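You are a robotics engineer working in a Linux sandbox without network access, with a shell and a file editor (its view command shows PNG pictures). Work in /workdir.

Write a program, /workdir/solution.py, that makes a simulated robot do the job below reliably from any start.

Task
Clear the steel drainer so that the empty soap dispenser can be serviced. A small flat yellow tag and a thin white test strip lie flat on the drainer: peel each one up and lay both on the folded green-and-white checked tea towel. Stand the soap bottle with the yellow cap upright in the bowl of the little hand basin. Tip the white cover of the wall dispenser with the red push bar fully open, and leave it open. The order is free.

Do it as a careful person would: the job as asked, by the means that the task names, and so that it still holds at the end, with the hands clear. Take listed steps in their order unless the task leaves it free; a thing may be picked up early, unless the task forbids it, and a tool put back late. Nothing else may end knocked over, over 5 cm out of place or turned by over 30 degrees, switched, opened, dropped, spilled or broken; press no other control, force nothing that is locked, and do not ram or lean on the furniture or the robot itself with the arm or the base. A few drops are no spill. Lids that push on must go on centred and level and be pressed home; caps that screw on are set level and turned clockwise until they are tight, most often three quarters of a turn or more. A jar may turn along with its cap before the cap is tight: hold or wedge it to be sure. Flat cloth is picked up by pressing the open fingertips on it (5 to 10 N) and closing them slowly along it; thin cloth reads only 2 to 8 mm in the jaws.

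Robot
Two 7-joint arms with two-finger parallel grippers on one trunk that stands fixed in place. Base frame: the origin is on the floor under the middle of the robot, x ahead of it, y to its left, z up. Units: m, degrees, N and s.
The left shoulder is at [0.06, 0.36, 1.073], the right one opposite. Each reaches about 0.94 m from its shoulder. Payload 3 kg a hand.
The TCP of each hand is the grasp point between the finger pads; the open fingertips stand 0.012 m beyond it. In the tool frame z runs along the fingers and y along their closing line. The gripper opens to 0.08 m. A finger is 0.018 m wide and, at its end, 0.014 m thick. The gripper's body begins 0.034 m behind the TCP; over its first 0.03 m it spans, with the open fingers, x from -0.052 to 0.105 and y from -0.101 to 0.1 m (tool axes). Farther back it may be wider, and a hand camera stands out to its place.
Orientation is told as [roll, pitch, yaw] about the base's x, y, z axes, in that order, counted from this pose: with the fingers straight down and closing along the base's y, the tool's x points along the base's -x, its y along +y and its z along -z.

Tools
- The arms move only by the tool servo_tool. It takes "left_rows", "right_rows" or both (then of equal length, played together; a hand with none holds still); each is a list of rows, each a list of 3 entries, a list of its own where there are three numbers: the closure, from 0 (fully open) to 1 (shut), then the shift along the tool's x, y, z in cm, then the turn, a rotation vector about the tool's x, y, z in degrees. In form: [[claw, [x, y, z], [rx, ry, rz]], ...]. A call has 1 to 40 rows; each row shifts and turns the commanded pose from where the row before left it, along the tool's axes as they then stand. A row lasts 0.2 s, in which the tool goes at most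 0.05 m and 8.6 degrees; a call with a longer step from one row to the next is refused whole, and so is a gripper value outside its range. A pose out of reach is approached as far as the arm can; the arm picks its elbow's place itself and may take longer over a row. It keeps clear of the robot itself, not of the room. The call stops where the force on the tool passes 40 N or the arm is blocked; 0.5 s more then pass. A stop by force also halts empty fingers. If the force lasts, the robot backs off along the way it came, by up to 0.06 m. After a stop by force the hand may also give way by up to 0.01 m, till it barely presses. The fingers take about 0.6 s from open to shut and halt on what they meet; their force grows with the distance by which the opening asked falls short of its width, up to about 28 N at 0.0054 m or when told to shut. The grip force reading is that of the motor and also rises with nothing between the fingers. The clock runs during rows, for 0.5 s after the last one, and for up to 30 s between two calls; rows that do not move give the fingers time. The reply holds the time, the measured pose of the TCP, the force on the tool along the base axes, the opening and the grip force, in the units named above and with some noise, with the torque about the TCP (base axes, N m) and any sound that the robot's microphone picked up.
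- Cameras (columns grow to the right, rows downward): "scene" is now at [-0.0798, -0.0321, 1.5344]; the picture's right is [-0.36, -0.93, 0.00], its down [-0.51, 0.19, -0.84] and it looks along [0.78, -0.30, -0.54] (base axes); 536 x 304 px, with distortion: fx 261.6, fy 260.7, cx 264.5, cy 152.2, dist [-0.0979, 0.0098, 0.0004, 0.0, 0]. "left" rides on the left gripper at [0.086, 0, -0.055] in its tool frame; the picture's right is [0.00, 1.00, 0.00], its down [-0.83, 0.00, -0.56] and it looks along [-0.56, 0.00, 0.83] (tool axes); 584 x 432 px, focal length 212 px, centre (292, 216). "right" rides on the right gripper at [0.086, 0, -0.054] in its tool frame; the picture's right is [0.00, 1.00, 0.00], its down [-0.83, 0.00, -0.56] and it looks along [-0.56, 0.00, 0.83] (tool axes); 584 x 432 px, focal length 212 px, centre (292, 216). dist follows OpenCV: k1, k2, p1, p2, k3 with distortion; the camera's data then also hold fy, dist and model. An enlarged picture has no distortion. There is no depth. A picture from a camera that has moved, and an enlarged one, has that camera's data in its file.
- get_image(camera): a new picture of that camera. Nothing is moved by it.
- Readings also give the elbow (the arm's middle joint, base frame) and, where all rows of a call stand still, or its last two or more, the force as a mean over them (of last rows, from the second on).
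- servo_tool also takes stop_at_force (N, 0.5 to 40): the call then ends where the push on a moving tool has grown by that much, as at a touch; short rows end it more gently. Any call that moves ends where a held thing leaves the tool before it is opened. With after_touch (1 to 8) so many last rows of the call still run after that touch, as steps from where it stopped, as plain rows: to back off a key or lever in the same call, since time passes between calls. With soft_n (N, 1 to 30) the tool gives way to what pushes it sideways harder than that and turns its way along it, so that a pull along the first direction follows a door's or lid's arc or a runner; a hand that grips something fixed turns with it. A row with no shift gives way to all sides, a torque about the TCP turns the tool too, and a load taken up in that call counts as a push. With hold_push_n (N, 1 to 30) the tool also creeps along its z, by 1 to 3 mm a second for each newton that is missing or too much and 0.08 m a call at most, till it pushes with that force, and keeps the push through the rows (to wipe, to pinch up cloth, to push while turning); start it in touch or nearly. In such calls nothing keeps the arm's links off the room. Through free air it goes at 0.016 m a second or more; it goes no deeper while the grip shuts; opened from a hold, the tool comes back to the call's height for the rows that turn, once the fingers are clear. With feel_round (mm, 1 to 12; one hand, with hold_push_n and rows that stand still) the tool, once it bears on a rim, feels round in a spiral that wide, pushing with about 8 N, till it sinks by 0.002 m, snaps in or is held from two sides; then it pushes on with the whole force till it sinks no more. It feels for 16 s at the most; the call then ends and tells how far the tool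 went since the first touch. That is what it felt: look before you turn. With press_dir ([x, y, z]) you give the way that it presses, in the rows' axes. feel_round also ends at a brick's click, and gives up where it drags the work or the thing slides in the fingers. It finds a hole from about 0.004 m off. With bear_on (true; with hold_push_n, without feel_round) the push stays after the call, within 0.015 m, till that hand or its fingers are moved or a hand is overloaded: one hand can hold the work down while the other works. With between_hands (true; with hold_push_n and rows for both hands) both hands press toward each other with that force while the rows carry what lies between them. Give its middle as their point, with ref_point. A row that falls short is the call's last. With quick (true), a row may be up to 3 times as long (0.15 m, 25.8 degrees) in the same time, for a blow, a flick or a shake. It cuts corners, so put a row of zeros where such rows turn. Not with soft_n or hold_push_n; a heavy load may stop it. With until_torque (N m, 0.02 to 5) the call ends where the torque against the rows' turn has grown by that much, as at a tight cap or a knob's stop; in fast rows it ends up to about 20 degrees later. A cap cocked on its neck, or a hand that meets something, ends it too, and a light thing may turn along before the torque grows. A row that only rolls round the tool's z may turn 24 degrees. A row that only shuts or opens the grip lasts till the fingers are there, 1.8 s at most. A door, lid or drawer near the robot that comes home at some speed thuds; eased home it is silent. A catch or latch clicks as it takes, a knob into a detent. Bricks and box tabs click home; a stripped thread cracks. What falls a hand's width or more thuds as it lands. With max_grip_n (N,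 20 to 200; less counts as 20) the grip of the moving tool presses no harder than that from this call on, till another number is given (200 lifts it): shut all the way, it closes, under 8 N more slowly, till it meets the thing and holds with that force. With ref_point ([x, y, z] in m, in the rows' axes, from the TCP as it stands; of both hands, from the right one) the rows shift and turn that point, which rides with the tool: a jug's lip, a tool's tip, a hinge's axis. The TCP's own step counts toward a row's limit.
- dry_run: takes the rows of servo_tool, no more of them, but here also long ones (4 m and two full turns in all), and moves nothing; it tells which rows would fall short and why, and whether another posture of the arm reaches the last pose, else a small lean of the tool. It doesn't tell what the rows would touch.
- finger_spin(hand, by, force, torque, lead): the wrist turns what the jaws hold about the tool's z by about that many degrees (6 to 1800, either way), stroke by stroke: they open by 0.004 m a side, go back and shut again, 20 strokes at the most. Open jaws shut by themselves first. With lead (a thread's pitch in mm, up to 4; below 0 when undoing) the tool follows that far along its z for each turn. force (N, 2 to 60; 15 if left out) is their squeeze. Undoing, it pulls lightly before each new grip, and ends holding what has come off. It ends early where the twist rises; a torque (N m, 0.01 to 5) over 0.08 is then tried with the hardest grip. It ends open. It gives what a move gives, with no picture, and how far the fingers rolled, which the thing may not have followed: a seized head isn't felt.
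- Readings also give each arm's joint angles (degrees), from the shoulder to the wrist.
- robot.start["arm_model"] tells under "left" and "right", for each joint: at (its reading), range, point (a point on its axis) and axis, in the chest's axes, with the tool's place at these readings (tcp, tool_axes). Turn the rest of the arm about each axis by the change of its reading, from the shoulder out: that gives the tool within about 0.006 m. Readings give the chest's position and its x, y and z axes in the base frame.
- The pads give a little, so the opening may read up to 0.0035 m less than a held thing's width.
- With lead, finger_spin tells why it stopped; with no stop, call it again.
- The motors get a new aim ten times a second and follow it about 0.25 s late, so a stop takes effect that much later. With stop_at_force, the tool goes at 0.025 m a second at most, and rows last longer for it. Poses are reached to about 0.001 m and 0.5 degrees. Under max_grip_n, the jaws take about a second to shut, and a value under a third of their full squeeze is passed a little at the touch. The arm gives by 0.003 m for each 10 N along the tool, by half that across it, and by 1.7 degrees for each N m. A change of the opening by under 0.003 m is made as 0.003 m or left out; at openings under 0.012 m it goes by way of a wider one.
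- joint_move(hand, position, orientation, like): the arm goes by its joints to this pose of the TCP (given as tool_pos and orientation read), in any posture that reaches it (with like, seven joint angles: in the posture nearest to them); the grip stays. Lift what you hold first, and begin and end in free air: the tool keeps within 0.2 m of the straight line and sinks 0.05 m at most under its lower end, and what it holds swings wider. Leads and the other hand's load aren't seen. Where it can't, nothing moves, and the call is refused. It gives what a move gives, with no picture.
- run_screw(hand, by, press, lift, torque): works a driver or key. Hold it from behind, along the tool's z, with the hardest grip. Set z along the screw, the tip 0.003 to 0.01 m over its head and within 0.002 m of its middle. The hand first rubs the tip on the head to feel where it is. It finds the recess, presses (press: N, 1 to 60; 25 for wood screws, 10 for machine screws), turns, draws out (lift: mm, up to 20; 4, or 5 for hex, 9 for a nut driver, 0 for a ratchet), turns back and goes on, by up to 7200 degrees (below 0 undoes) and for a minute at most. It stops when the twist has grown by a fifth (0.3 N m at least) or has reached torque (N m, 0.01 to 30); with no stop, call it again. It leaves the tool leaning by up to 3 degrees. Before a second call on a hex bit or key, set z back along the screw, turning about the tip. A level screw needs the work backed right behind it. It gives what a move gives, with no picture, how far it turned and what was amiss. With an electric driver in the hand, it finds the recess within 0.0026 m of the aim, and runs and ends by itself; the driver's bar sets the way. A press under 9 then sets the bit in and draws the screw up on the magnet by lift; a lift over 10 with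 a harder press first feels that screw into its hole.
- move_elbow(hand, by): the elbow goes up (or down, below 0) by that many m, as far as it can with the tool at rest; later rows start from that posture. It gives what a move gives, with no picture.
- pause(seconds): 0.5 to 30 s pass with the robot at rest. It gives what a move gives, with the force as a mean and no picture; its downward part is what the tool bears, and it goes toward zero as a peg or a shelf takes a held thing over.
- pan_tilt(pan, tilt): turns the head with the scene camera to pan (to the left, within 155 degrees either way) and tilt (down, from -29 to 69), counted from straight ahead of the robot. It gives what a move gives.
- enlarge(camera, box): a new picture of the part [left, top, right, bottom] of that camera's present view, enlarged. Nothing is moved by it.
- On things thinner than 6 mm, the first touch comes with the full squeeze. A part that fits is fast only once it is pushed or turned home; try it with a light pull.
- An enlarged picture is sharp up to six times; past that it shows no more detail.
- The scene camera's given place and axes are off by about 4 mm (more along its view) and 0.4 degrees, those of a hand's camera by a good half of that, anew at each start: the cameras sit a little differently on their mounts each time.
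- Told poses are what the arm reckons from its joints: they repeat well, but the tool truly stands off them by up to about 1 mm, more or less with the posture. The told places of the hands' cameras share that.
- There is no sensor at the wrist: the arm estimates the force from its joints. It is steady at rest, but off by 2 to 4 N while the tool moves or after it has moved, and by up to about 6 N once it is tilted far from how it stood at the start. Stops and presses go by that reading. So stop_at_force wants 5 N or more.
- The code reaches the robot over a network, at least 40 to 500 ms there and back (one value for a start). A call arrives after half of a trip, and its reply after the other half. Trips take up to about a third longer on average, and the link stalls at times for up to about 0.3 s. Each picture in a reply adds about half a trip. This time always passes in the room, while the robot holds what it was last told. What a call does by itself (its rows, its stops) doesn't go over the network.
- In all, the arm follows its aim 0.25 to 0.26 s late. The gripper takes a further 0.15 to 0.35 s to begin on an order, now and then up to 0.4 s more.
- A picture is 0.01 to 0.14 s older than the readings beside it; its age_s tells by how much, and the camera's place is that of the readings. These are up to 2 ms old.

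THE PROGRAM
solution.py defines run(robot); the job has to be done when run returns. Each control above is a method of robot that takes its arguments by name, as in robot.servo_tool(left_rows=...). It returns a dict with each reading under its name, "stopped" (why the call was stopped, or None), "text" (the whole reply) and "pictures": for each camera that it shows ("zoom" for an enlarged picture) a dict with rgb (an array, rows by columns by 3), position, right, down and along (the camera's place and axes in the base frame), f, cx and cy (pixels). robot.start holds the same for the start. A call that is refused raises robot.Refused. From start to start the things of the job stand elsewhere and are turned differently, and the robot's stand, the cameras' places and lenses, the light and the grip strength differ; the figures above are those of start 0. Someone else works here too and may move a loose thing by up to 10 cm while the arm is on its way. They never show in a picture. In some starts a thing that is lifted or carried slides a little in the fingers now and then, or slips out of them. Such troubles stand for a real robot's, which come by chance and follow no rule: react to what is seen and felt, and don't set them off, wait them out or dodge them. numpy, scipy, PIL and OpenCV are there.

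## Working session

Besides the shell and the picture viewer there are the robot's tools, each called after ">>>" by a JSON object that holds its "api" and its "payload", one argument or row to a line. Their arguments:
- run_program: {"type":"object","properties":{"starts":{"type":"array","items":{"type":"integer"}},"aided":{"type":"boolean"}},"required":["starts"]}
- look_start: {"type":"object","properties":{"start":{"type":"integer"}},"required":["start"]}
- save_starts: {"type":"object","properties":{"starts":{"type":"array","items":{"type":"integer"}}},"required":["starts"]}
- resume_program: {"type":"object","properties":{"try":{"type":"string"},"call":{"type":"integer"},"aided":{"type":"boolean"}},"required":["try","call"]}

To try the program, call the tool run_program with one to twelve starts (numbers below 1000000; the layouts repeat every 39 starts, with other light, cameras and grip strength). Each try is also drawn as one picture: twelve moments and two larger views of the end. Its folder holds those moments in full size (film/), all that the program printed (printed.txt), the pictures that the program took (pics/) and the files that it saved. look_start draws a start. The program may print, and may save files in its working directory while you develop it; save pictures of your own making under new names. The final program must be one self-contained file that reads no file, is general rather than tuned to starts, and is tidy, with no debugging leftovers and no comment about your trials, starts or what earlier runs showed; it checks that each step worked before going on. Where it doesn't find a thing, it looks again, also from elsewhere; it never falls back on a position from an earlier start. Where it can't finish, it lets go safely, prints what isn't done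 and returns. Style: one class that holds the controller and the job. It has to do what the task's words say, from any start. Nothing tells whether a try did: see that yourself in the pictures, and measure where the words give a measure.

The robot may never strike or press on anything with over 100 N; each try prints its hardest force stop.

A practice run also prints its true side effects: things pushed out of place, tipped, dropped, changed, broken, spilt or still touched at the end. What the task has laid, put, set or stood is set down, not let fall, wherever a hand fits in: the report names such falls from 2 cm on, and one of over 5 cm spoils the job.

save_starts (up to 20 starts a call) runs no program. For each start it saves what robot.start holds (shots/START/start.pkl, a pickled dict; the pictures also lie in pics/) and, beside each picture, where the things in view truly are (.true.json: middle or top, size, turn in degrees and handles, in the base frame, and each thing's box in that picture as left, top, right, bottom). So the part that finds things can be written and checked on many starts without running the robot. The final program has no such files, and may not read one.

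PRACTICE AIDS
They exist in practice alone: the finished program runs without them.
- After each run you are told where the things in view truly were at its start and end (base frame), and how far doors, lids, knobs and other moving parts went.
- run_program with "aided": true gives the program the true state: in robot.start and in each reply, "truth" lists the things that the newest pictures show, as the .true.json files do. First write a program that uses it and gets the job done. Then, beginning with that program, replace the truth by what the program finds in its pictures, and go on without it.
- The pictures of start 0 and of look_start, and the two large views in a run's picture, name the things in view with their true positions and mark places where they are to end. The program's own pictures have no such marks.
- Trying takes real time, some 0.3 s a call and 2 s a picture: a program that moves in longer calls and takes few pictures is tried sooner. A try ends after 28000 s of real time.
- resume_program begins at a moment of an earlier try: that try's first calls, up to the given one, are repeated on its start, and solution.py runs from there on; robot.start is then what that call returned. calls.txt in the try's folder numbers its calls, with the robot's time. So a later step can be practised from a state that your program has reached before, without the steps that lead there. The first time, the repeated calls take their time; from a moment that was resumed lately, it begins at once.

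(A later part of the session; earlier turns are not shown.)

>>> {"api": "run_program", "payload": {
  "starts": [1001,1005,1009,1013,1017,1021,1025,1029,1033,1037,1002,1006]
}}

```text
start 1001: the program ran to its end; ended at 352 s after 239 calls; force stops 0; side effects: none; picture: runs/032_start1001/film.png
truly, at the start (base frame, m): plastic code tag middle [0.484, 0.094, 0.913], turned 70.0 degrees; folded tea towel middle [0.796, 0.39, 0.92], turned 133.0 degrees; sanitiser test stick middle [0.449, 0.489, 0.914], turned 87.0 degrees; hand soap refill middle [0.767, 0.161, 0.984], turned -131.0 degrees; hand soap dispenser cover middle [0.929, -0.158, 1.306], turned to 0.0 degrees (shut 0.0, open 85.0)
truly, at the end (base frame, m): plastic code tag middle [0.771, 0.409, 0.93], turned 55.0 degrees; folded tea towel middle [0.796, 0.39, 0.92], turned 133.0 degrees; sanitiser test stick middle [0.82, 0.38, 0.931], turned 74.0 degrees; hand soap refill middle [0.819, -0.262, 0.852], turned -166.0 degrees; hand soap dispenser cover middle [0.89, -0.158, 1.448], turned to 85.0 degrees (shut 0.0, open 85.0); hand soap push bar middle [0.762, -0.158, 1.474], slid to -0.0 (shut 0.0, open 0.012)
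truly, parts that move: hand soap dispenser cover turns from 0 (shut) to 85 (open) degrees: 0 at the start, 0 to 85 on the way, 85 at the end; hand soap push bar slides from 0 (shut) to 12 (open) mm: -0 at the start, -0 to -0 on the way, -0 at the end; hand sanitiser dispenser cover turns from 0 (shut) to 85 (open) degrees: 0 at the start, 0 to 0 on the way, 0 at the end; hand sanitiser push bar slides from 0 (shut) to 12 (open) mm: -0 at the start, -0 to -0 on the way, -0 at the end; right door of the right wall cupboard slides from 0 (shut) to 380 (open) mm: 0 at the start, 0 to 0 on the way, 0 at the end; upper linen drawer slides from 0 (shut) to 336 (open) mm: 0 at the start, 0 to 0 on the way, 0 at the end
Trouble: the tag is not in the fingers.
Trouble: the tag is not in the fingers.
The job is done.

start 1005: the program ran to its end; ended at 255 s after 169 calls; force stops 0; side effects: none; picture: runs/032_start1005/film.png
truly, at the start (base frame, m): plastic code tag middle [0.432, -0.019, 0.913], turned 67.0 degrees; folded tea towel middle [0.751, -0.257, 0.92], turned -32.0 degrees; sanitiser test stick middle [0.578, 0.014, 0.914], turned -168.0 degrees; hand soap refill middle [0.451, -0.338, 0.984], turned -16.0 degrees; hand basin top [0.34, -0.746, 0.78], turned -135.0 degrees; hand soap dispenser cover middle [0.474, -0.768, 1.306], turned to 0.0 degrees (shut 0.0, open 85.0)
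truly, at the end (base frame, m): plastic code tag middle [0.711, -0.264, 0.93], turned 72.0 degrees; folded tea towel middle [0.751, -0.257, 0.92], turned -32.0 degrees; sanitiser test stick middle [0.766, -0.272, 0.931], turned -94.0 degrees; hand soap refill middle [0.318, -0.762, 0.852], turned 20.0 degrees; hand soap dispenser cover middle [0.447, -0.741, 1.448], turned to 84.9 degrees (shut 0.0, open 85.0); hand soap push bar middle [0.356, -0.65, 1.474], slid to -0.0 (shut 0.0, open 0.012)
truly, parts that move: hand soap dispenser cover turns from 0 (shut) to 85 (open) degrees: 0 at the start, 0 to 85 on the way, 84.9 at the end; hand soap push bar slides from 0 (shut) to 12 (open) mm: -0 at the start, -0 to -0 on the way, -0 at the end; hand sanitiser dispenser cover turns from 0 (shut) to 85 (open) degrees: 0 at the start, 0 to 0 on the way, 0 at the end; hand sanitiser push bar slides from 0 (shut) to 12 (open) mm: -0 at the start, -0 to -0 on the way, -0 at the end; right door of the right wall cupboard slides from 0 (shut) to 380 (open) mm: 0 at the start, 0 to 0 on the way, 0 at the end
The job is done.

start 1009: the program ran to its end; ended at 243 s after 157 calls; force stops 0; side effects: none; picture: runs/032_start1009/film.png
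truly, at the start (base frame, m): plastic code tag middle [0.355, 0.177, 0.913], turned 166.0 degrees; folded tea towel middle [0.673, 0.638, 0.92], turned -134.0 degrees; sanitiser test stick middle [0.345, 0.331, 0.914], turned 136.0 degrees; hand soap refill middle [0.495, 0.215, 0.984], turned 80.0 degrees; hand basin top [0.718, -0.137, 0.78], turned -90.0 degrees; hand soap dispenser cover middle [0.829, -0.058, 1.306], turned to 0.0 degrees (shut 0.0, open 85.0)
truly, at the end (base frame, m): plastic code tag middle [0.66, 0.609, 0.93], turned 150.0 degrees; folded tea towel middle [0.673, 0.638, 0.92], turned -134.0 degrees; sanitiser test stick middle [0.681, 0.664, 0.931], turned 165.0 degrees; hand soap refill middle [0.718, -0.165, 0.852], turned 44.0 degrees; hand soap dispenser cover middle [0.79, -0.058, 1.448], turned to 85.0 degrees (shut 0.0, open 85.0); upper linen drawer middle [0.573, -0.74, 1.074], slid to 0.0 (shut 0.0, open 0.336)
truly, parts that move: hand soap dispenser cover turns from 0 (shut) to 85 (open) degrees: 0 at the start, 0 to 85 on the way, 85 at the end; right door of the right wall cupboard slides from 0 (shut) to 380 (open) mm: 0 at the start, 0 to 0 on the way, 0 at the end; left door of the right wall cupboard slides from 0 (shut) to 380 (open) mm: 0 at the start, 0 to 0 on the way, 0 at the end; hand soap push bar slides from 0 (shut) to 12 (open) mm: -0 at the start, -0 to -0 on the way, -0 at the end; hand sanitiser dispenser cover turns from 0 (shut) to 85 (open) degrees: 0 at the start, 0 to 0 on the way, 0 at the end; hand sanitiser push bar slides from 0 (shut) to 12 (open) mm: -0 at the start, -0 to -0 on the way, -0 at the end; towel dispenser cover turns from 0 (shut) to 54 (open) degrees: 0 at the start, 0 to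 0 on the way, 0 at the end; upper linen drawer slides from 0 (shut) to 336 (open) mm: 0 at the start, 0 to 0 on the way, 0 at the end
The job is done.

start 1013: the program ran to its end; ended at 280 s after 180 calls; force stops 0; side effects: none; picture: runs/032_start1013/film.png
truly, at the start (base frame, m): plastic code tag middle [0.51, -0.34, 0.913], turned -82.0 degrees; folded tea towel middle [0.831, -0.148, 0.92], turned 16.0 degrees; sanitiser test stick middle [0.345, -0.115, 0.914], turned -128.0 degrees; hand soap refill middle [0.401, -0.269, 0.984], turned 159.0 degrees; hand basin top [0.34, -0.746, 0.78], turned -135.0 degrees; hand soap dispenser cover middle [0.474, -0.768, 1.306], turned to 0.0 degrees (shut 0.0, open 85.0)
truly, at the end (base frame, m): plastic code tag middle [0.793, -0.168, 0.93], turned -74.0 degrees; folded tea towel middle [0.831, -0.148, 0.92], turned 16.0 degrees; sanitiser test stick middle [0.853, -0.151, 0.931], turned -48.0 degrees; hand soap refill middle [0.321, -0.759, 0.852], turned -166.0 degrees; hand soap dispenser cover middle [0.447, -0.741, 1.448], turned to 85.0 degrees (shut 0.0, open 85.0); hand soap push bar middle [0.356, -0.65, 1.474], slid to -0.0 (shut 0.0, open 0.012)
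truly, parts that move: hand soap dispenser cover turns from 0 (shut) to 85 (open) degrees: 0 at the start, 0 to 85 on the way, 85 at the end; hand soap push bar slides from 0 (shut) to 12 (open) mm: -0 at the start, -0 to -0 on the way, -0 at the end; hand sanitiser dispenser cover turns from 0 (shut) to 85 (open) degrees: 0 at the start, 0 to 0 on the way, 0 at the end; hand sanitiser push bar slides from 0 (shut) to 12 (open) mm: -0 at the start, -0 to -0 on the way, -0 at the end
The job is done.

start 1017: the program ran to its end; ended at 237 s after 166 calls; force stops 0; side effects: none; picture: runs/032_start1017/film.png
truly, at the start (base frame, m): plastic code tag middle [0.672, -0.284, 0.913], turned -133.0 degrees; folded tea towel middle [0.851, 0.052, 0.92], turned -86.0 degrees; sanitiser test stick middle [0.701, -0.007, 0.914], turned -51.0 degrees; hand soap refill middle [0.753, -0.218, 0.984], turned -106.0 degrees; hand basin top [0.482, -0.675, 0.78], turned -135.0 degrees; hand soap dispenser cover middle [0.616, -0.698, 1.306], turned to 0.0 degrees (shut 0.0, open 85.0)
truly, at the end (base frame, m): plastic code tag middle [0.825, 0.017, 0.93], turned 4.0 degrees; folded tea towel middle [0.851, 0.052, 0.92], turned -86.0 degrees; sanitiser test stick middle [0.839, 0.071, 0.931], turned -29.0 degrees; hand soap refill middle [0.462, -0.692, 0.852], turned -141.0 degrees; hand basin top [0.482, -0.675, 0.78], turned -135.0 degrees; hand soap dispenser cover middle [0.588, -0.67, 1.448], turned to 85.0 degrees (shut 0.0, open 85.0); hand soap push bar middle [0.498, -0.58, 1.475], slid to -0.0 (shut 0.0, open 0.012)
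truly, parts that move: hand soap dispenser cover turns from 0 (shut) to 85 (open) degrees: 0 at the start, 0 to 85 on the way, 85 at the end; hand soap push bar slides from 0 (shut) to 12 (open) mm: -0 at the start, -0 to -0 on the way, -0 at the end; hand sanitiser dispenser cover turns from 0 (shut) to 85 (open) degrees: 0 at the start, 0 to 0 on the way, 0 at the end; hand sanitiser push bar slides from 0 (shut) to 12 (open) mm: -0 at the start, -0 to -0 on the way, -0 at the end; right door of the right wall cupboard slides from 0 (shut) to 380 (open) mm: 0 at the start, 0 to 0 on the way, 0 at the end
The job is done.

start 1021: the program ran to its end; ended at 297 s after 207 calls; force stops 0; side effects: none; picture: runs/032_start1021/film.png
truly, at the start (base frame, m): plastic code tag middle [0.604, 0.078, 0.913], turned 51.0 degrees; folded tea towel middle [0.748, 0.235, 0.92], turned -62.0 degrees; sanitiser test stick middle [0.366, 0.135, 0.914], turned 179.0 degrees; hand soap refill middle [0.516, 0.27, 0.984], turned 149.0 degrees; hand soap dispenser cover middle [0.879, -0.208, 1.306], turned to 0.0 degrees (shut 0.0, open 85.0)
truly, at the end (base frame, m): plastic code tag middle [0.708, 0.253, 0.93], turned 40.0 degrees; folded tea towel middle [0.748, 0.235, 0.92], turned -62.0 degrees; sanitiser test stick middle [0.755, 0.215, 0.931], turned -123.0 degrees; hand soap refill middle [0.765, -0.312, 0.852], turned 114.0 degrees; hand soap dispenser cover middle [0.84, -0.208, 1.448], turned to 85.0 degrees (shut 0.0, open 85.0); hand soap push bar middle [0.712, -0.208, 1.475], slid to -0.0 (shut 0.0, open 0.012)
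truly, parts that move: hand soap dispenser cover turns from 0 (shut) to 85 (open) degrees: 0 at the start, 0 to 85 on the way, 85 at the end; right door of the right wall cupboard slides from 0 (shut) to 380 (open) mm: 0 at the start, 0 to 0 on the way, 0 at the end; hand soap push bar slides from 0 (shut) to 12 (open) mm: -0 at the start, -0 to -0 on the way, -0 at the end; hand sanitiser dispenser cover turns from 0 (shut) to 85 (open) degrees: 0 at the start, 0 to 0 on the way, 0 at the end; hand sanitiser push bar slides from 0 (shut) to 12 (open) mm: -0 at the start, -0 to -0 on the way, -0 at the end
Trouble: the tag is not in the fingers.
The job is done.

start 1025: the program ran to its end; ended at 663 s after 346 calls; force stops 0; side effects: none; picture: runs/032_start1025/film.png
truly, at the start (base frame, m): plastic code tag middle [0.38, 0.277, 0.913], turned 140.0 degrees; folded tea towel middle [0.324, 0.531, 0.92], turned 122.0 degrees; sanitiser test stick middle [0.269, 0.34, 0.914], turned -57.0 degrees; hand soap refill middle [0.614, 0.287, 0.984], turned 8.0 degrees; hand basin top [0.718, -0.137, 0.78], turned -90.0 degrees; hand soap dispenser cover middle [0.829, -0.058, 1.306], turned to 0.0 degrees (shut 0.0, open 85.0); hand sanitiser push bar middle [0.791, -0.236, 1.18], slid to -0.0 (shut 0.0, open 0.012); hand sanitiser dispenser cover middle [0.829, -0.236, 1.306], turned to 0.0 degrees (shut 0.0, open 85.0); hand soap push bar middle [0.791, -0.058, 1.18], slid to -0.0 (shut 0.0, open 0.012); upper linen drawer middle [0.573, -0.74, 1.074], slid to 0.0 (shut 0.0, open 0.336)
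truly, at the end (base frame, m): plastic code tag middle [0.368, 0.552, 0.93], turned 116.0 degrees; folded tea towel middle [0.328, 0.537, 0.92], turned 116.0 degrees; sanitiser test stick middle [0.313, 0.529, 0.931], turned -36.0 degrees; hand soap refill middle [0.718, -0.163, 0.852], turned -33.0 degrees; hand soap dispenser cover middle [0.79, -0.058, 1.448], turned to 85.0 degrees (shut 0.0, open 85.0); upper linen drawer middle [0.573, -0.74, 1.074], slid to 0.0 (shut 0.0, open 0.336)
truly, parts that move: hand soap dispenser cover turns from 0 (shut) to 85 (open) degrees: 0 at the start, 0 to 85 on the way, 85 at the end; hand sanitiser push bar slides from 0 (shut) to 12 (open) mm: -0 at the start, -0 to -0 on the way, -0 at the end; hand sanitiser dispenser cover turns from 0 (shut) to 85 (open) degrees: 0 at the start, 0 to 0 on the way, 0 at the end; hand soap push bar slides from 0 (shut) to 12 (open) mm: -0 at the start, -0 to -0 on the way, -0 at the end; upper linen drawer slides from 0 (shut) to 336 (open) mm: 0 at the start, 0 to 0 on the way, 0 at the end
Trouble: the bottle is not in the fingers.
Trouble: the tag is not in the fingers.
Trouble: the tag is not in the fingers.
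Trouble: the strip is not in the fingers.
The job is done.

start 1029: the program ran to its end; ended at 261 s after 177 calls; force stops 0; side effects: none; picture: runs/032_start1029/film.png
truly, at the start (base frame, m): plastic code tag middle [0.409, -0.245, 0.913], turned -57.0 degrees; folded tea towel middle [0.817, -0.12, 0.92], turned 167.0 degrees; sanitiser test stick middle [0.359, -0.144, 0.914], turned 90.0 degrees; hand soap refill middle [0.494, -0.033, 0.984], turned 78.0 degrees; hand basin top [0.411, -0.675, 0.78], turned -135.0 degrees; hand soap dispenser cover middle [0.545, -0.698, 1.306], turned to 0.0 degrees (shut 0.0, open 85.0)
truly, at the end (base frame, m): plastic code tag middle [0.798, -0.138, 0.93], turned -29.0 degrees; folded tea towel middle [0.817, -0.12, 0.92], turned 167.0 degrees; sanitiser test stick middle [0.831, -0.092, 0.931], turned 136.0 degrees; hand soap refill middle [0.389, -0.691, 0.852], turned 43.0 degrees; hand basin top [0.411, -0.675, 0.78], turned -135.0 degrees; hand soap dispenser cover middle [0.518, -0.67, 1.448], turned to 85.0 degrees (shut 0.0, open 85.0); hand soap push bar middle [0.427, -0.58, 1.474], slid to -0.0 (shut 0.0, open 0.012)
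truly, parts that move: hand soap dispenser cover turns from 0 (shut) to 85 (open) degrees: 0 at the start, 0 to 85 on the way, 85 at the end; hand soap push bar slides from 0 (shut) to 12 (open) mm: -0 at the start, -0 to -0 on the way, -0 at the end; hand sanitiser dispenser cover turns from 0 (shut) to 85 (open) degrees: 0 at the start, 0 to 0 on the way, 0 at the end; hand sanitiser push bar slides from 0 (shut) to 12 (open) mm: -0 at the start, -0 to -0 on the way, -0 at the end; valve plunger slides from 0 (shut) to 5 (open) mm: -0 at the start, -0 to -0 on the way, -0 at the end; right door of the right wall cupboard slides from 0 (shut) to 380 (open) mm: 0 at the start, 0 to 0 on the way, 0 at the end
The job is done.

start 1033: the program ran to its end; ended at 270 s after 170 calls; force stops 0; side effects: none; picture: runs/032_start1033/film.png
truly, at the start (base frame, m): plastic code tag middle [0.399, -0.055, 0.913], turned 133.0 degrees; folded tea towel middle [0.689, -0.272, 0.92], turned -103.0 degrees; sanitiser test stick middle [0.553, 0.191, 0.914], turned -161.0 degrees; hand soap refill middle [0.51, 0.004, 0.984], turned -120.0 degrees; hand basin top [0.411, -0.605, 0.78], turned -135.0 degrees; hand soap dispenser cover middle [0.545, -0.627, 1.306], turned to 0.0 degrees (shut 0.0, open 85.0)
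truly, at the end (base frame, m): plastic code tag middle [0.655, -0.294, 0.93], turned 150.0 degrees; folded tea towel middle [0.689, -0.272, 0.92], turned -103.0 degrees; sanitiser test stick middle [0.691, -0.25, 0.931], turned 138.0 degrees; hand soap refill middle [0.389, -0.621, 0.852], turned -154.0 degrees; hand soap dispenser cover middle [0.518, -0.6, 1.448], turned to 85.0 degrees (shut 0.0, open 85.0); hand soap push bar middle [0.427, -0.509, 1.474], slid to -0.0 (shut 0.0, open 0.012)
truly, parts that move: hand soap dispenser cover turns from 0 (shut) to 85 (open) degrees: 0 at the start, 0 to 85 on the way, 85 at the end; hand soap push bar slides from 0 (shut) to 12 (open) mm: -0 at the start, -0 to -0 on the way, -0 at the end; hand sanitiser dispenser cover turns from 0 (shut) to 85 (open) degrees: 0 at the start, 0 to 0 on the way, 0 at the end; hand sanitiser push bar slides from 0 (shut) to 12 (open) mm: -0 at the start, -0 to -0 on the way, -0 at the end
The job is done.

start 1037: the program ran to its end; ended at 213 s after 162 calls; force stops 0; side effects: none; picture: runs/032_start1037/film.png
truly, at the start (base frame, m): plastic code tag middle [0.464, 0.268, 0.913], turned -173.0 degrees; folded tea towel middle [0.76, 0.596, 0.92], turned 9.0 degrees; sanitiser test stick middle [0.547, 0.307, 0.914], turned -98.0 degrees; hand soap refill middle [0.619, 0.203, 0.984], turned -2.0 degrees; hand soap dispenser cover middle [0.879, -0.008, 1.306], turned to 0.0 degrees (shut 0.0, open 85.0); hand sanitiser push bar middle [0.841, -0.186, 1.18], slid to -0.0 (shut 0.0, open 0.012); hand sanitiser dispenser cover middle [0.879, -0.186, 1.306], turned to 0.0 degrees (shut 0.0, open 85.0); upper linen drawer middle [0.623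, -0.69, 1.074], slid to 0.0 (shut 0.0, open 0.336)
truly, at the end (base frame, m): plastic code tag middle [0.768, 0.553, 0.93], turned -174.0 degrees; folded tea towel middle [0.76, 0.596, 0.92], turned 9.0 degrees; sanitiser test stick middle [0.755, 0.612, 0.931], turned -143.0 degrees; hand soap refill middle [0.764, -0.113, 0.852], turned -37.0 degrees; hand soap dispenser cover middle [0.84, -0.008, 1.448], turned to 85.0 degrees (shut 0.0, open 85.0); upper linen drawer middle [0.623, -0.69, 1.074], slid to 0.0 (shut 0.0, open 0.336)
truly, parts that move: hand soap dispenser cover turns from 0 (shut) to 85 (open) degrees: 0 at the start, 0 to 85 on the way, 85 at the end; hand sanitiser push bar slides from 0 (shut) to 12 (open) mm: -0 at the start, -0 to -0 on the way, -0 at the end; hand sanitiser dispenser cover turns from 0 (shut) to 85 (open) degrees: 0 at the start, 0 to 0 on the way, 0 at the end; upper linen drawer slides from 0 (shut) to 336 (open) mm: 0 at the start, 0 to 0 on the way, 0 at the end; hand soap push bar slides from 0 (shut) to 12 (open) mm: -0 at the start, -0 to -0 on the way, -0 at the end; valve plunger slides from 0 (shut) to 5 (open) mm: -0 at the start, -0 to -0 on the way, -0 at the end; towel dispenser cover turns from 0 (shut) to 54 (open) degrees: 0 at the start, 0 to 0 on the way, 0 at the end
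The job is done.

start 1002: the program ran to its end; ended at 239 s after 172 calls; force stops 0; side effects: none; picture: runs/032_start1002/film.png
truly, at the start (base frame, m): plastic code tag middle [0.435, -0.057, 0.913], turned -158.0 degrees; folded tea towel middle [0.766, 0.063, 0.92], turned -147.0 degrees; sanitiser test stick middle [0.539, 0.021, 0.914], turned -161.0 degrees; hand soap refill middle [0.81, -0.339, 0.984], turned -36.0 degrees; hand basin top [0.552, -0.605, 0.78], turned -135.0 degrees; hand soap dispenser cover middle [0.686, -0.627, 1.306], turned to 0.0 degrees (shut 0.0, open 85.0)
truly, at the end (base frame, m): plastic code tag middle [0.744, 0.099, 0.93], turned -147.0 degrees; folded tea towel middle [0.766, 0.063, 0.92], turned -147.0 degrees; sanitiser test stick middle [0.77, 0.052, 0.931], turned -180.0 degrees; hand soap refill middle [0.531, -0.621, 0.852], turned -71.0 degrees; hand soap dispenser cover middle [0.659, -0.6, 1.448], turned to 85.0 degrees (shut 0.0, open 85.0); hand soap push bar middle [0.568, -0.509, 1.475], slid to -0.0 (shut 0.0, open 0.012)
truly, parts that move: hand soap dispenser cover turns from 0 (shut) to 85 (open) degrees: 0 at the start, 0 to 85 on the way, 85 at the end; hand soap push bar slides from 0 (shut) to 12 (open) mm: -0 at the start, -0 to -0 on the way, -0 at the end; hand sanitiser dispenser cover turns from 0 (shut) to 85 (open) degrees: 0 at the start, 0 to 0 on the way, 0 at the end; hand sanitiser push bar slides from 0 (shut) to 12 (open) mm: -0 at the start, -0 to -0 on the way, -0 at the end
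The job is done.

start 1006: the program ran to its end; ended at 485 s after 278 calls; force stops 1, the hardest at 40 N; side effects: none; picture: runs/032_start1006/film.png
truly, at the start (base frame, m): plastic code tag middle [0.564, 0.067, 0.913], turned -127.0 degrees; folded tea towel middle [0.798, -0.019, 0.92], turned 71.0 degrees; sanitiser test stick middle [0.638, 0.066, 0.914], turned 36.0 degrees; hand soap refill middle [0.699, -0.277, 0.984], turned 109.0 degrees; hand basin top [0.552, -0.605, 0.78], turned -135.0 degrees; hand soap dispenser cover middle [0.686, -0.627, 1.306], turned to 0.0 degrees (shut 0.0, open 85.0)
truly, at the end (base frame, m): plastic code tag middle [0.764, -0.025, 0.93], turned -109.0 degrees; folded tea towel middle [0.798, -0.019, 0.92], turned 71.0 degrees; sanitiser test stick middle [0.828, -0.034, 0.931], turned 41.0 degrees; hand soap refill middle [0.53, -0.623, 0.852], turned 74.0 degrees; hand soap dispenser cover middle [0.659, -0.6, 1.448], turned to 85.0 degrees (shut 0.0, open 85.0); hand soap push bar middle [0.568, -0.509, 1.474], slid to -0.0 (shut 0.0, open 0.012)
truly, parts that move: hand soap dispenser cover turns from 0 (shut) to 85 (open) degrees: 0 at the start, 0 to 85 on the way, 85 at the end; hand soap push bar slides from 0 (shut) to 12 (open) mm: -0 at the start, -0 to -0 on the way, -0 at the end; hand sanitiser dispenser cover turns from 0 (shut) to 85 (open) degrees: 0 at the start, 0 to 0 on the way, 0 at the end; hand sanitiser push bar slides from 0 (shut) to 12 (open) mm: -0 at the start, -0 to -0 on the way, -0 at the end
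Trouble: neither arm can lay the tag on the towel.
Trouble: neither arm can lay the tag on the towel.
Trouble: the tag is not in the fingers.
The job is done.
```

```bash
cd /workdir; ls; ls runs | tail -15; cat runs/032_start1006/printed.txt; wc -l runs/032_start1006/calls.txt; grep -n -i "force\|stop" runs/032_start1006/calls.txt | head -40
```

```text
__pycache__
dev
pics
runs
shots
solution.py
start0
view
031_start36
031_start37
031_start38
032_start1001
032_start1002
032_start1005
032_start1006
032_start1009
032_start1013
032_start1017
032_start1021
032_start1025
032_start1029
032_start1033
032_start1037
Trouble: neither arm can lay the tag on the towel.
Trouble: neither arm can lay the tag on the towel.
Trouble: the tag is not in the fingers.
The job is done.
278 runs/032_start1006/calls.txt
```

```bash
cd /workdir; sed -n 1,420p solution.py
```

```text
"""Clears the drainer, stands the soap bottle in the hand basin and opens the soap dispenser.

All places are in a room frame that is fitted to the pictures: its origin is on the floor under
the hinge of the soap dispenser, x points into the wall, y to the left along it and z up.
"""
from collections import Counter, namedtuple
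from itertools import product

import cv2
import numpy as np
from scipy.optimize import least_squares
from scipy.spatial.transform import Rotation

HANDS = ("left", "right")
UP = np.array([0.0, 0.0, 1.0])
FINGERS_DOWN = np.diag([-1.0, 1.0, -1.0])

# ---- the arm (the left one is the mirror image of the right one)
SHOULDER = np.array([0.06, -0.36, 1.073])
UPPER_ARM = np.array([0.0825, 0.0, 0.316])
FOREARM = np.array([-0.0825, 0.0, 0.384])
WRIST_TO_TCP = np.array([-0.088, 0.0, 0.207])
Q_MIN = np.radians([-164, -99, -164, 6, -164, -33, -209])
Q_MAX = np.radians([164, 99, 164, 174, 164, 179, 119])
READY = (-15, -15, 0, 100, 0, 95, -30)      # a posture from which the work is near
SAG = 0.07                  # for each radian of a joint move, elbow and wrist may sink so much more than the tool
TIP = 0.012                 # the fingertips stand this far beyond the TCP
FINGER_HALF_WIDTH = 0.009
FINGER_THICKNESS = 0.014
FULL_GAP = 0.08
# what a hand's camera sees of its gripper, in the tool frame: a shut finger, the palm, the back of an open pad
FINGER = np.array([(x, y, z) for x in (-0.011, 0.011)
                   for y, z in ((0, 0.011), (0.015, 0.011), (0, -0.01), (0.008, -0.036), (0.034, -0.036))])
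PALM = np.array(list(product((-0.05, 0.021), (-0.15, 0.15), (-0.034, -0.06))))
PAD_EDGE = np.array([(0.01, 0.0488, 0.011), (0.01, 0.0485, -0.006), (-0.008, 0.048, -0.006)])
# balls that cover the arm: link, x, y, z in the link's frame, radius; the fingers come last
BALLS = np.array([
    (1, 0, 0.06, 0, 0.075), (1, 0, -0.06, 0, 0.075), (1, 0, 0, 0.12, 0.062), (1, 0, 0, 0.18, 0.06),
    (2, 0, 0, 0.23, 0.062), (2, 0.04, 0.03, 0.28, 0.06),
    (3, 0, 0.055, 0, 0.065), (3, 0, -0.055, 0, 0.065), (3, -0.045, -0.03, 0.05, 0.06),
    (3, -0.0825, 0, 0.1, 0.06), (4, 0, 0, -0.22, 0.06), (4, 0, 0.04, -0.175, 0.055),
    (4, 0, 0.075, -0.13, 0.04), (4, 0, 0.085, -0.085, 0.04), (4, 0, 0.085, -0.045, 0.04),
    (4, 0, 0.07, 0, 0.06), (5, 0, 0, 0, 0.055), (5, -0.045, 0, 0, 0.055),
    (5, -0.088, 0, -0.025, 0.055), (5, -0.088, 0, 0.02, 0.052), (6, 0, 0, -0.13, 0.05),
    *[(6, 0, y, -0.122, 0.03) for y in (-0.05, 0.05)],
    *[(6, 0, y, -0.105, 0.025) for y in (-0.08, 0.08)],
    *[(6, 0, y, -0.086, 0.03) for y in (-0.075, -0.038, 0, 0.038, 0.075)],
    *[(6, 0, y, -0.055, 0.023) for y in (-0.082, -0.055, -0.027, 0, 0.027, 0.055, 0.082)],
    (6, -0.036, 0, -0.085, 0.024), (6, 0.05, 0, -0.085, 0.012), (6, 0.086, 0, -0.058, 0.024),
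    *[(6, 0, y, -0.008, 0.022) for y in (-0.045, 0, 0.045)]])
FINGER_BALLS = 3
SHOULDER_BALLS = 2
UPPER_ARM_BALLS = 6
FIRST_WRIST_BALL = 15
# balls that cover the head and its mast, in the base frame
MAST = np.array([(-0.12, 0, z, 0.04) for z in np.arange(0.8, 1.5, 0.07)] + [(-0.11, 0, 1.55, 0.12)])

# ---- the fixed furniture, as boxes: x from, x to, y from, y to, z from, z to
DRAINER_Z = 0.912
FURNITURE = {
    "wall": (0.012, 0.5, -2, 3, 0, 3),
    "sink unit": (-0.69, 0.1, 0.158, 2.5, 0, DRAINER_Z),
    "front rim": (-0.69, -0.673, 0.158, 2.5, 0.8, 0.924),
    "side rim": (-0.69, 0.1, 0.158, 0.178, 0.8, 0.924),
    "sink tap": (-0.3, 0.1, 1.1, 1.35, 0.9, 1.3),
    "basin": (-0.295, 0.1, -0.275, 0.148, 0.5, 0.914),
    "basin tap": (-0.1, 0.1, 0.05, 0.135, 0.9, 1.045),
    "spout": (-0.155, -0.07, 0.0, 0.08, 0.99, 1.055),
    "sanitiser bottle": (-0.072, 0.1, -0.195, -0.095, 0.9, 1.07),
    "soap dispenser": (-0.107, 0.1, -0.065, 0.065, 1.152, 1.42),
    "sanitiser dispenser": (-0.107, 0.1, -0.243, -0.113, 1.152, 1.42),
    "plaster box": (-0.09, 0.1, 0.135, 0.23, 1.275, 1.515),
    "wall cupboard": (-0.37, 0.1, 0.235, 2.5, 1.5, 2.5),
    "paper dispenser": (-0.25, 0.1, -0.16, 0.11, 1.6, 2.1),
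    "first aid box": (-0.2, 0.1, -1.0, -0.4, 1.55, 2.1),
    "cabinet": (-0.468, 0.1, -1.5, -0.273, 0, 1.243),
    "cabinet handles": (-0.51, -0.4, -1.0, -0.5, 0, 1.14),
}
OVER_DRAINER = (-0.67, -0.02, 0.16, 0.8, 0.9, 1.06)     # where the bottle may stand
OPEN_COVER = (-0.275, 0.1, -0.065, 0.065, 1.152, 1.53)
DRAINER = (-0.673, -0.012, 0.178, 0.8)      # inside its rims: x from, x to, y from, y to
BASIN = (-0.26, -0.093, -0.25, 0.09)
BASIN_FLOOR = np.array([-0.169, -0.079, 0.78])
BASIN_APPROACH = ((-0.25, 0.13), (-0.235, -0.04))       # round the spout
HINGE = np.array([0.0, 0.0, 1.398])
BAR_EDGE = np.array([-0.088, 0.0, 1.153])   # the red bar's lower back edge, by which the cover is lifted
BAR = np.array([(x, side * y, z) for side in (-1, 1) for x, y, z in (       # the red bar's corners
    (-0.0985, 0.047, 1.203), (-0.09, 0.0466, 1.2034), (-0.092, 0.048, 1.171), (-0.106, 0.047, 1.168),
    (-0.091, 0.027, 1.1556), (-0.11, 0.0275, 1.154))])
TO_BLUE_BAR = np.array([0.0, -0.178, 0.0])
FULLY_OPEN = np.radians(85)

# ---- the loose things: length, width, height
SIZES = {"towel": (0.152, 0.152, 0.017), "bottle": (0.081, 0.055, 0.144),
         "tag": (0.07, 0.04, 0.002), "strip": (0.16, 0.01, 0.004)}
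CAP_WIDTH, CAP_HEIGHT = 0.028, 0.017
STRIP_PAD = 0.022           # the length of its orange end
CHECK = 0.034               # from one green stripe of the towel to the next; there are five each way
FLAT = ("tag", "strip")
OVERHANG = {"tag": -0.004, "strip": 0.012}      # the most that each is meant to stand out over the towel
# how each is sought: the height and thickness of what is seen of it (of the bottle, its cap), the turn
# after which it looks the same, the steps of the search in turn and in place, and the least score
Look = namedtuple("Look", "height thickness period swing step sure")
LOOKS = {"towel": Look(0.008, 0, 90, 5, 0.003, 0.47), "bottle": Look(0.1355, CAP_HEIGHT, 1, 1, 0.002, 0.81),
         "tag": Look(0.001, 0.002, 180, 10, 0.0025, 0.6), "strip": Look(0.002, 0.004, 360, 4, 0.002, 0.71)}
HIDDEN = 0.4                # what a clue counts for where it is out of sight
GLARE = 205                 # nothing white stands out from steel that is as bright as this
TOWEL_Z = DRAINER_Z + SIZES["towel"][2]
CARRY = 0.035               # how high things are carried
LEANS = np.radians([0, -15, 15, -28, -40, -52])
STEPS = {"bottle": "stand the soap bottle in the basin", "tag": "lay the tag on the towel",
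         "strip": "lay the test strip on the towel", "cover": "tip the dispenser's cover open"}
CAMERA = np.array([0.086, 0, -0.055])       # in the tool frame
CAMERA_LEAN = np.radians(34)
TRIES = 8                   # for each step

# a shade that is stronger, by about the contrast, at the inner points of a thing than at the outer ones;
# reverse tells how much the opposite contrast counts
Clue = namedtuple("Clue", "shade contrast reverse weight inner outer")
Thing = namedtuple("Thing", "at yaw")       # the middle of its underside, the way of its long side


class Trouble(Exception):
    """A step did not go as planned."""


def unit(v):
    v = np.asarray(v, float)
    return v / np.linalg.norm(v, axis=-1, keepdims=True)


def turn(axis, angle):
    """Rotation matrices about the x (0), y (1) or z (2) axis."""
    i, j = (axis + 1) % 3, (axis + 2) % 3
    R = np.zeros(np.shape(angle) + (3, 3))
    R[..., axis, axis] = 1
    R[..., i, i] = R[..., j, j] = np.cos(angle)
    R[..., j, i] = np.sin(angle)
    R[..., i, j] = -R[..., j, i]
    return R


def heading(angle):
    return np.stack([np.cos(angle), np.sin(angle), 0.0 * angle], -1)


def wrap(angle, period=2 * np.pi):
    return (angle + period / 2) % period - period / 2


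def downward(yaw, lean=0.0):
    """Tool axes with level closing line; the fingers lean towards yaw, away from the camera."""
    return turn(2, yaw) @ turn(1, -lean) @ FINGERS_DOWN


def between(start, end, count):
    """So many poses from start (left out) to end, on the straight way."""
    (p0, R0), (p1, R1) = start, end
    share = np.arange(1, count + 1)[:, None] / count
    swing = Rotation.from_matrix(R0.T @ R1).as_rotvec()
    return p0 + share * (p1 - p0), R0 @ Rotation.from_rotvec(share * swing).as_matrix()


def steps(start, end, length, angle):
    """The number of steps of at most this length and angle from one pose to another."""
    swing = np.arccos(np.clip((np.trace(start[1].T @ end[1]) - 1) / 2, -1, 1))
    return max(1, int(np.ceil(max(np.linalg.norm(end[0] - start[0]) / length, swing / angle))))


def tips_below(lean):
    """How far the lowest edge of leaning fingers is under the TCP."""
    return TIP * np.cos(lean) + FINGER_HALF_WIDTH * abs(np.sin(lean))


def lean_cost(lean):
    """Upright fingers grip best; the greatest lean is only for the edge of the reach."""
    return abs(lean) + 3 * (lean == LEANS[-1])


def raised(pose, height, back=0.0):
    """The pose moved up, and back along the fingers."""
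    return pose[0] + height * UP - back * pose[1][:, 2], pose[1]


def carried(pose, start, end):
    """The pose moved along with a thing that goes from start to end."""
    R = turn(2, end.yaw - start.yaw)
    return end.at + R @ (pose[0] - start.at), R @ pose[1]


def outline(thing, length, width):
    """Points round a level rectangle; thing.at may hold many places."""
    edge = [(u, v, 0) for u in np.linspace(-1, 1, 9) for v in (-1, 0, 1) if abs(u) == 1 or v]
    return thing.at[..., None, :] + (np.array(edge) * [length / 2, width / 2, 0]) @ turn(2, thing.yaw).T


def outside(points, thing, length, width):
    """How far points are outside a level rectangle; below zero they are inside."""
    over = np.abs((points - thing.at) @ turn(2, thing.yaw))[..., :2] - [length / 2, width / 2]
    return np.linalg.norm(np.maximum(over, 0), axis=-1) + np.minimum(over.max(-1), 0)


def tiles(count):
    """The middles of so many by so many equal parts of the drainer."""
    x, y = (np.linspace(low, high, 2 * count + 1)[1::2] for low, high in (DRAINER[:2], DRAINER[2:]))
    return np.array(list(product(x, y, [DRAINER_Z])))


def towel_high(thing):
    """Whether a flat thing lies at the height of the towel's top."""
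    return thing.at[2] > TOWEL_Z - 0.005


def fingerprints(thing, gap):
    """Points round the two fingertips that stand on either side of a thing."""
    aside = (gap + FINGER_THICKNESS) / 2 * heading(thing.yaw + np.pi / 2)
    return np.concatenate([outline(Thing(thing.at + side * aside, thing.yaw), 2 * FINGER_HALF_WIDTH, FINGER_THICKNESS)
                           for side in (-1, 1)], -2)


# ---------------------------------------------------------------------- finding things in pictures

def project(view, points):
    local = (points - view["position"]) @ view["axes"]
    return view["f"] * local[..., :2] / np.maximum(local[..., 2:], 1e-3) + [view["cx"], view["cy"]]


def sights(view, pixels):
    """The lines of sight through pixels."""
    flat = (np.asarray(pixels, float) - [view["cx"], view["cy"]]) / view["f"]
    return unit(np.concatenate([flat, np.ones_like(flat[..., :1])], -1) @ view["axes"].T)


def shades(rgb):
    """Measures of colour whose contrasts depend on neither the exposure nor the colour cast."""
    r, g, b = np.log(np.moveaxis(rgb, -1, 0) + np.float32(10))
    return {"yellow": (r + g) / 2 - b, "green": g - r, "white": b, "red": r - g - abs(g - b), "blue": b - r}


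def edge(shade, contrast, weight, start, end, count, margin, reverse=0.0):
    """A clue across a straight edge that has the thing to its left."""
    points = np.linspace(start, end, 2 * count + 1)[1::2]
    out = margin * unit([end[1] - start[1], start[0] - end[0]])
    return Clue(shade, contrast, reverse, weight, points - out, points + out)


def clues(name, margin):
    """What a thing looks like from above, probed so far to either side of its edges."""
    if name == "bottle":
        rim = heading(np.radians(np.arange(24) * 15 - 37.5))[:, :2].reshape(4, 6, 2)
        return [Clue("yellow", 0.35, 0, 0.25, arc * (CAP_WIDTH / 2 - margin), arc * (CAP_WIDTH / 2 + margin))
                for arc in rim]
    if name == "towel":
        spots, cells = (np.array(list(product(np.arange(-last, last + 1), repeat=2))) * CHECK for last in (2, 1.5))
        ways = CHECK / 2 * np.array([(1, 0), (0, 1), (-1, 0), (0, -1)])
        return ([Clue("green", 0.1, 0, 0.375, spots, spots + np.where(spots > 0, -way, way)) for way in ways[:2]]
                + [Clue("white", 0.09, 0, 0.0625, cells, cells + way) for way in ways])
    x, y = np.array(SIZES[name][:2]) / 2
    if name == "tag":
        corners = [(x, -y), (x, y), (-x, y), (-x, -y), (x, -y)]
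        return [edge("yellow", 0.45, 0.25, a, b, 5, margin) for a, b in zip(corners, corners[1:])]
    pad, half = x - STRIP_PAD, -STRIP_PAD / 2
    tip = [(pad, -y), (x, -y), (x, y), (pad, y), (pad, -y)]
    shaft = [(pad, y), (half, y), (-x, y), (-x, -y), (half, -y), (pad, -y)]
    return ([edge("yellow", 0.2, 0.1, a, b, 2, margin) for a, b in zip(tip, tip[1:])]
            + [edge("white", 0.1, 0.12, a, b, count, margin, 0.7)
               for a, b, count in zip(shaft, shaft[1:], (6, 6, 2, 6, 6))])


def match(view, name, around, radius, yaws, step):
    """How well a thing fits the picture at the places of a level grid: scores, best yaws, places."""
    height, thickness = LOOKS[name].height, LOOKS[name].thickness
    count, border = int(radius / step), int((SIZES[name][0] * 0.6 + SIZES[name][1] * 0.2 + 0.02) / step)
    ticks = np.arange(-count - border, count + border + 1) * step
    grid = np.stack(np.broadcast_arrays(ticks[:, None], ticks, height), -1) + around
    sight = around + height * UP - view["position"]
    rgb = cv2.GaussianBlur(view["rgb"], (0, 0), 0.3 + 0.4 * step * view["f"] / np.linalg.norm(sight))
    pixels = project(view, grid).astype(np.float32)
    top = cv2.remap(rgb.astype(np.float32), pixels, None, cv2.INTER_LINEAR)
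    maps = shades(top)
    maps["green"] = cv2.dilate(maps["green"], np.ones((3, 3)))              # the towel's check is wavy,
    maps["green"][(maps["yellow"] > 0.9) | (top[..., 0] > 240)] = np.nan    # and the tag or glare may hide it
    for values in maps.values():
        values[cv2.remap(view["free"], pixels, None, cv2.INTER_NEAREST) == 0] = np.nan
    ground = dict(maps, white=np.where(top[..., 2] > GLARE, np.nan, maps["white"]))
    skew = thickness / 2 * sight[:2] / sight[2]

    def window(values, offset):
        i, j = border + np.clip(np.round(offset / step).astype(int), -border, border)
        return values[i:i + 2 * count + 1, j:j + 2 * count + 1]

    scores = np.zeros((len(yaws), 2 * count + 1, 2 * count + 1), np.float32)
    for score, yaw in zip(scores, yaws):
        R = turn(2, yaw)[:2, :2]
        for clue in clues(name, 1.6 * step):
            total, hidden = np.float32(0), np.float32(0)
            for inner, outer in zip(clue.inner @ R.T, clue.outer @ R.T):
                grown = skew * np.sign((outer - inner) @ skew)
                rise = window(maps[clue.shade], inner + grown) - window(ground[clue.shade], outer + grown)
                seen = np.tanh(rise / clue.contrast)
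                total, hidden = total + np.where(np.isnan(seen), 0, seen), hidden + np.isnan(seen)
            total = np.maximum(total, -clue.reverse * total) + HIDDEN * hidden
            score += clue.weight * np.log(np.maximum(total / len(clue.inner), 0.05))
    return np.exp(scores.max(0)), yaws[scores.argmax(0)], window(grid, np.zeros(2)) - height * UP


def candidates(view, name, around, radius):
    """The likeliest places of a thing near a point, each with its score, best first."""
    look = LOOKS[name]
    score, yaw, at = match(view, name, around, radius, np.radians(np.arange(0, look.period, look.swing)), look.step)
    peaks = np.argwhere(score == cv2.dilate(score, np.ones((11, 11))))
    peaks = peaks[np.argsort(-score[tuple(peaks.T)])[:8]]
    return [(score[i, j], Thing(at[i, j], yaw[i, j])) for i, j in peaks]


def sharpen(view, name, thing):
    """The exact place of a thing that was roughly found."""
    look = LOOKS[name]
    yaws = thing.yaw + np.radians(look.swing) * np.linspace(-1, 1, 11)
    score, yaw, at = match(view, name, thing.at, 2.5 * look.step, yaws, look.step / 3)
    best = np.unravel_index(score.argmax(), score.shape)
    return Thing(at[best], yaw[best])


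def mount_error(view, pose):
    """Where a hand's camera truly is, against its told place, by the edges of its open fingers' pads."""
    edges = np.concatenate([np.linspace(a, b, 11)[2:-2] for a, b in zip(PAD_EDGE, PAD_EDGE[1:])])
    bright = cv2.GaussianBlur(shades(view["rgb"])["white"], (0, 0), 0.8)
    best = np.zeros(3)
    for reach in (0.012, 0.0015):
        offsets = best + np.array(list(product(np.linspace(-reach, reach, 21), repeat=3)))
        score = 0
        for side in (-1, 1):
            points = pose[0] + (edges * [1, side, 1] - offsets[:, None]) @ pose[1].T
            pixels = project(view, points).astype(np.float32)
            finger, pad = (cv2.remap(bright, pixels + np.float32([aside, 0]), None, cv2.INTER_LINEAR)
                           for aside in (2 * side, -2 * side))
            score += np.tanh((finger - pad) / 0.6).mean(-1) / 2
        best = offsets[score.argmax()]
    return best, score.max()


def patches(view, colour):
    """The outlines of the red or the blue patches in a picture, largest first."""
    rgb = cv2.GaussianBlur(view["rgb"].astype(np.float32), (0, 0), 0.7)
    excess = rgb @ np.float32([1, -1, 0] if colour == "red" else [-1, 0, 1])
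    _, labels, stats, _ = cv2.connectedComponentsWithStats(np.uint8(shades(rgb)[colour] > 0.4))
    found = []
    for k in 1 + np.argsort(-stats[1:, cv2.CC_STAT_AREA])[:6]:
        if stats[k, cv2.CC_STAT_AREA] > 40:
            near = cv2.dilate(np.uint8(labels == k), np.ones((5, 5))) > 0
            inside = near & (excess > np.percentile(excess[labels == k], 30) / 2)
            found.append(max(cv2.findContours(np.uint8(inside), cv2.RETR_EXTERNAL, cv2.CHAIN_APPROX_SIMPLE)[0],
                             key=cv2.contourArea)[:, 0].astype(float))
    return found


def misfit(view, corners, patch):
    """By how many pixels the silhouette of a solid stands out over a patch, all round."""
    ways = heading(np.radians(np.arange(0, 360, 15)))[:, :2].T
    return (project(view, corners) @ ways).max(0) - (patch @ ways).max(0) - 0.3


def matching(view, colour, corners):
    """The patch of this colour, if there is one, that has the size of a solid and lies about where it does."""
    size = np.ptp(project(view, corners), axis=0).max()
    misses = [(misfit(view, corners, patch) / size, patch) for patch in patches(view, colour)]
    return [patch for miss, patch in misses
            if np.abs(miss).max() < 0.5 and np.abs(miss + np.roll(miss, len(miss) // 2)).max() < 0.2][:1]


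def displacement(view, solids):
    """How far coloured solids (colour and corners) stand off their places in a picture, or None."""
    seen = [(corners, patch) for colour, corners in solids for patch in matching(view, colour, corners)]
    if not seen:
        return None

    def misses(shift):
        return np.concatenate([shift[2:] / 0.003] + [misfit(view, corners + shift, patch) for corners, patch in seen])

    return least_squares(misses, np.zeros(3), x_scale=0.001, loss="soft_l1").x


def red_bar(angle):
    """The red bar's corners when the cover is so far open."""
    return HINGE + (BAR - HINGE) @ turn(1, angle).T


def bar_pair(view):
    """Where the red and the blue push bar are, if both are in the picture: the room's origin and yaw."""
    def place(patch):
        sight = sights(view, (patch.min(0) + patch.max(0)) / 2)
        return view["position"] + sight * (BAR[:, 2].mean() - view["position"][2]) / sight[2]

    best, least = None, 0.08
    for red, blue in product(patches(view, "red"), patches(view, "blue")):
        apart = place(red) - place(blue)
        yaw = np.arctan2(-apart[0], apart[1])
        origin = (place(red) - turn(2, yaw) @ BAR.mean(0)) * [1, 1, 0]
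        miss = max(np.abs(misfit(view, origin + bar @ turn(2, yaw).T, patch)).mean() / np.ptp(patch, axis=0).max()
                   for bar, patch in ((BAR, red), (BAR + TO_BLUE_BAR, blue)))
        if miss < least:
            best, least = (origin, yaw), miss
    return best


def squareness(view):
    """The small turn (a rotation vector) from the frame's axes to the straight edges in a picture."""
    lines = cv2.createLineSegmentDetector().detect(cv2.cvtColor(view["rgb"], cv2.COLOR_RGB2GRAY))[0].reshape(-1, 2, 2)
    lengths = np.linalg.norm(lines[:, 0] - lines[:, 1], axis=-1)
    ends, lengths = sights(view, lines[lengths > 12]), lengths[lengths > 12]
    normals, slack = unit(np.cross(ends[:, 0], ends[:, 1])), 0.003 + 0.4 / lengths

    def misses(swing):
        return np.abs(normals @ Rotation.from_rotvec(swing).as_matrix()).min(-1) / slack

    start = min((yaw * UP for yaw in np.linspace(-0.2, 0.2, 81)), key=lambda swing: np.log1p(misses(swing) ** 2).sum())
    return least_squares(lambda swing: np.append(misses(swing), swing[:2] / 0.007), start,
                         loss="cauchy", x_scale=0.01).x
```

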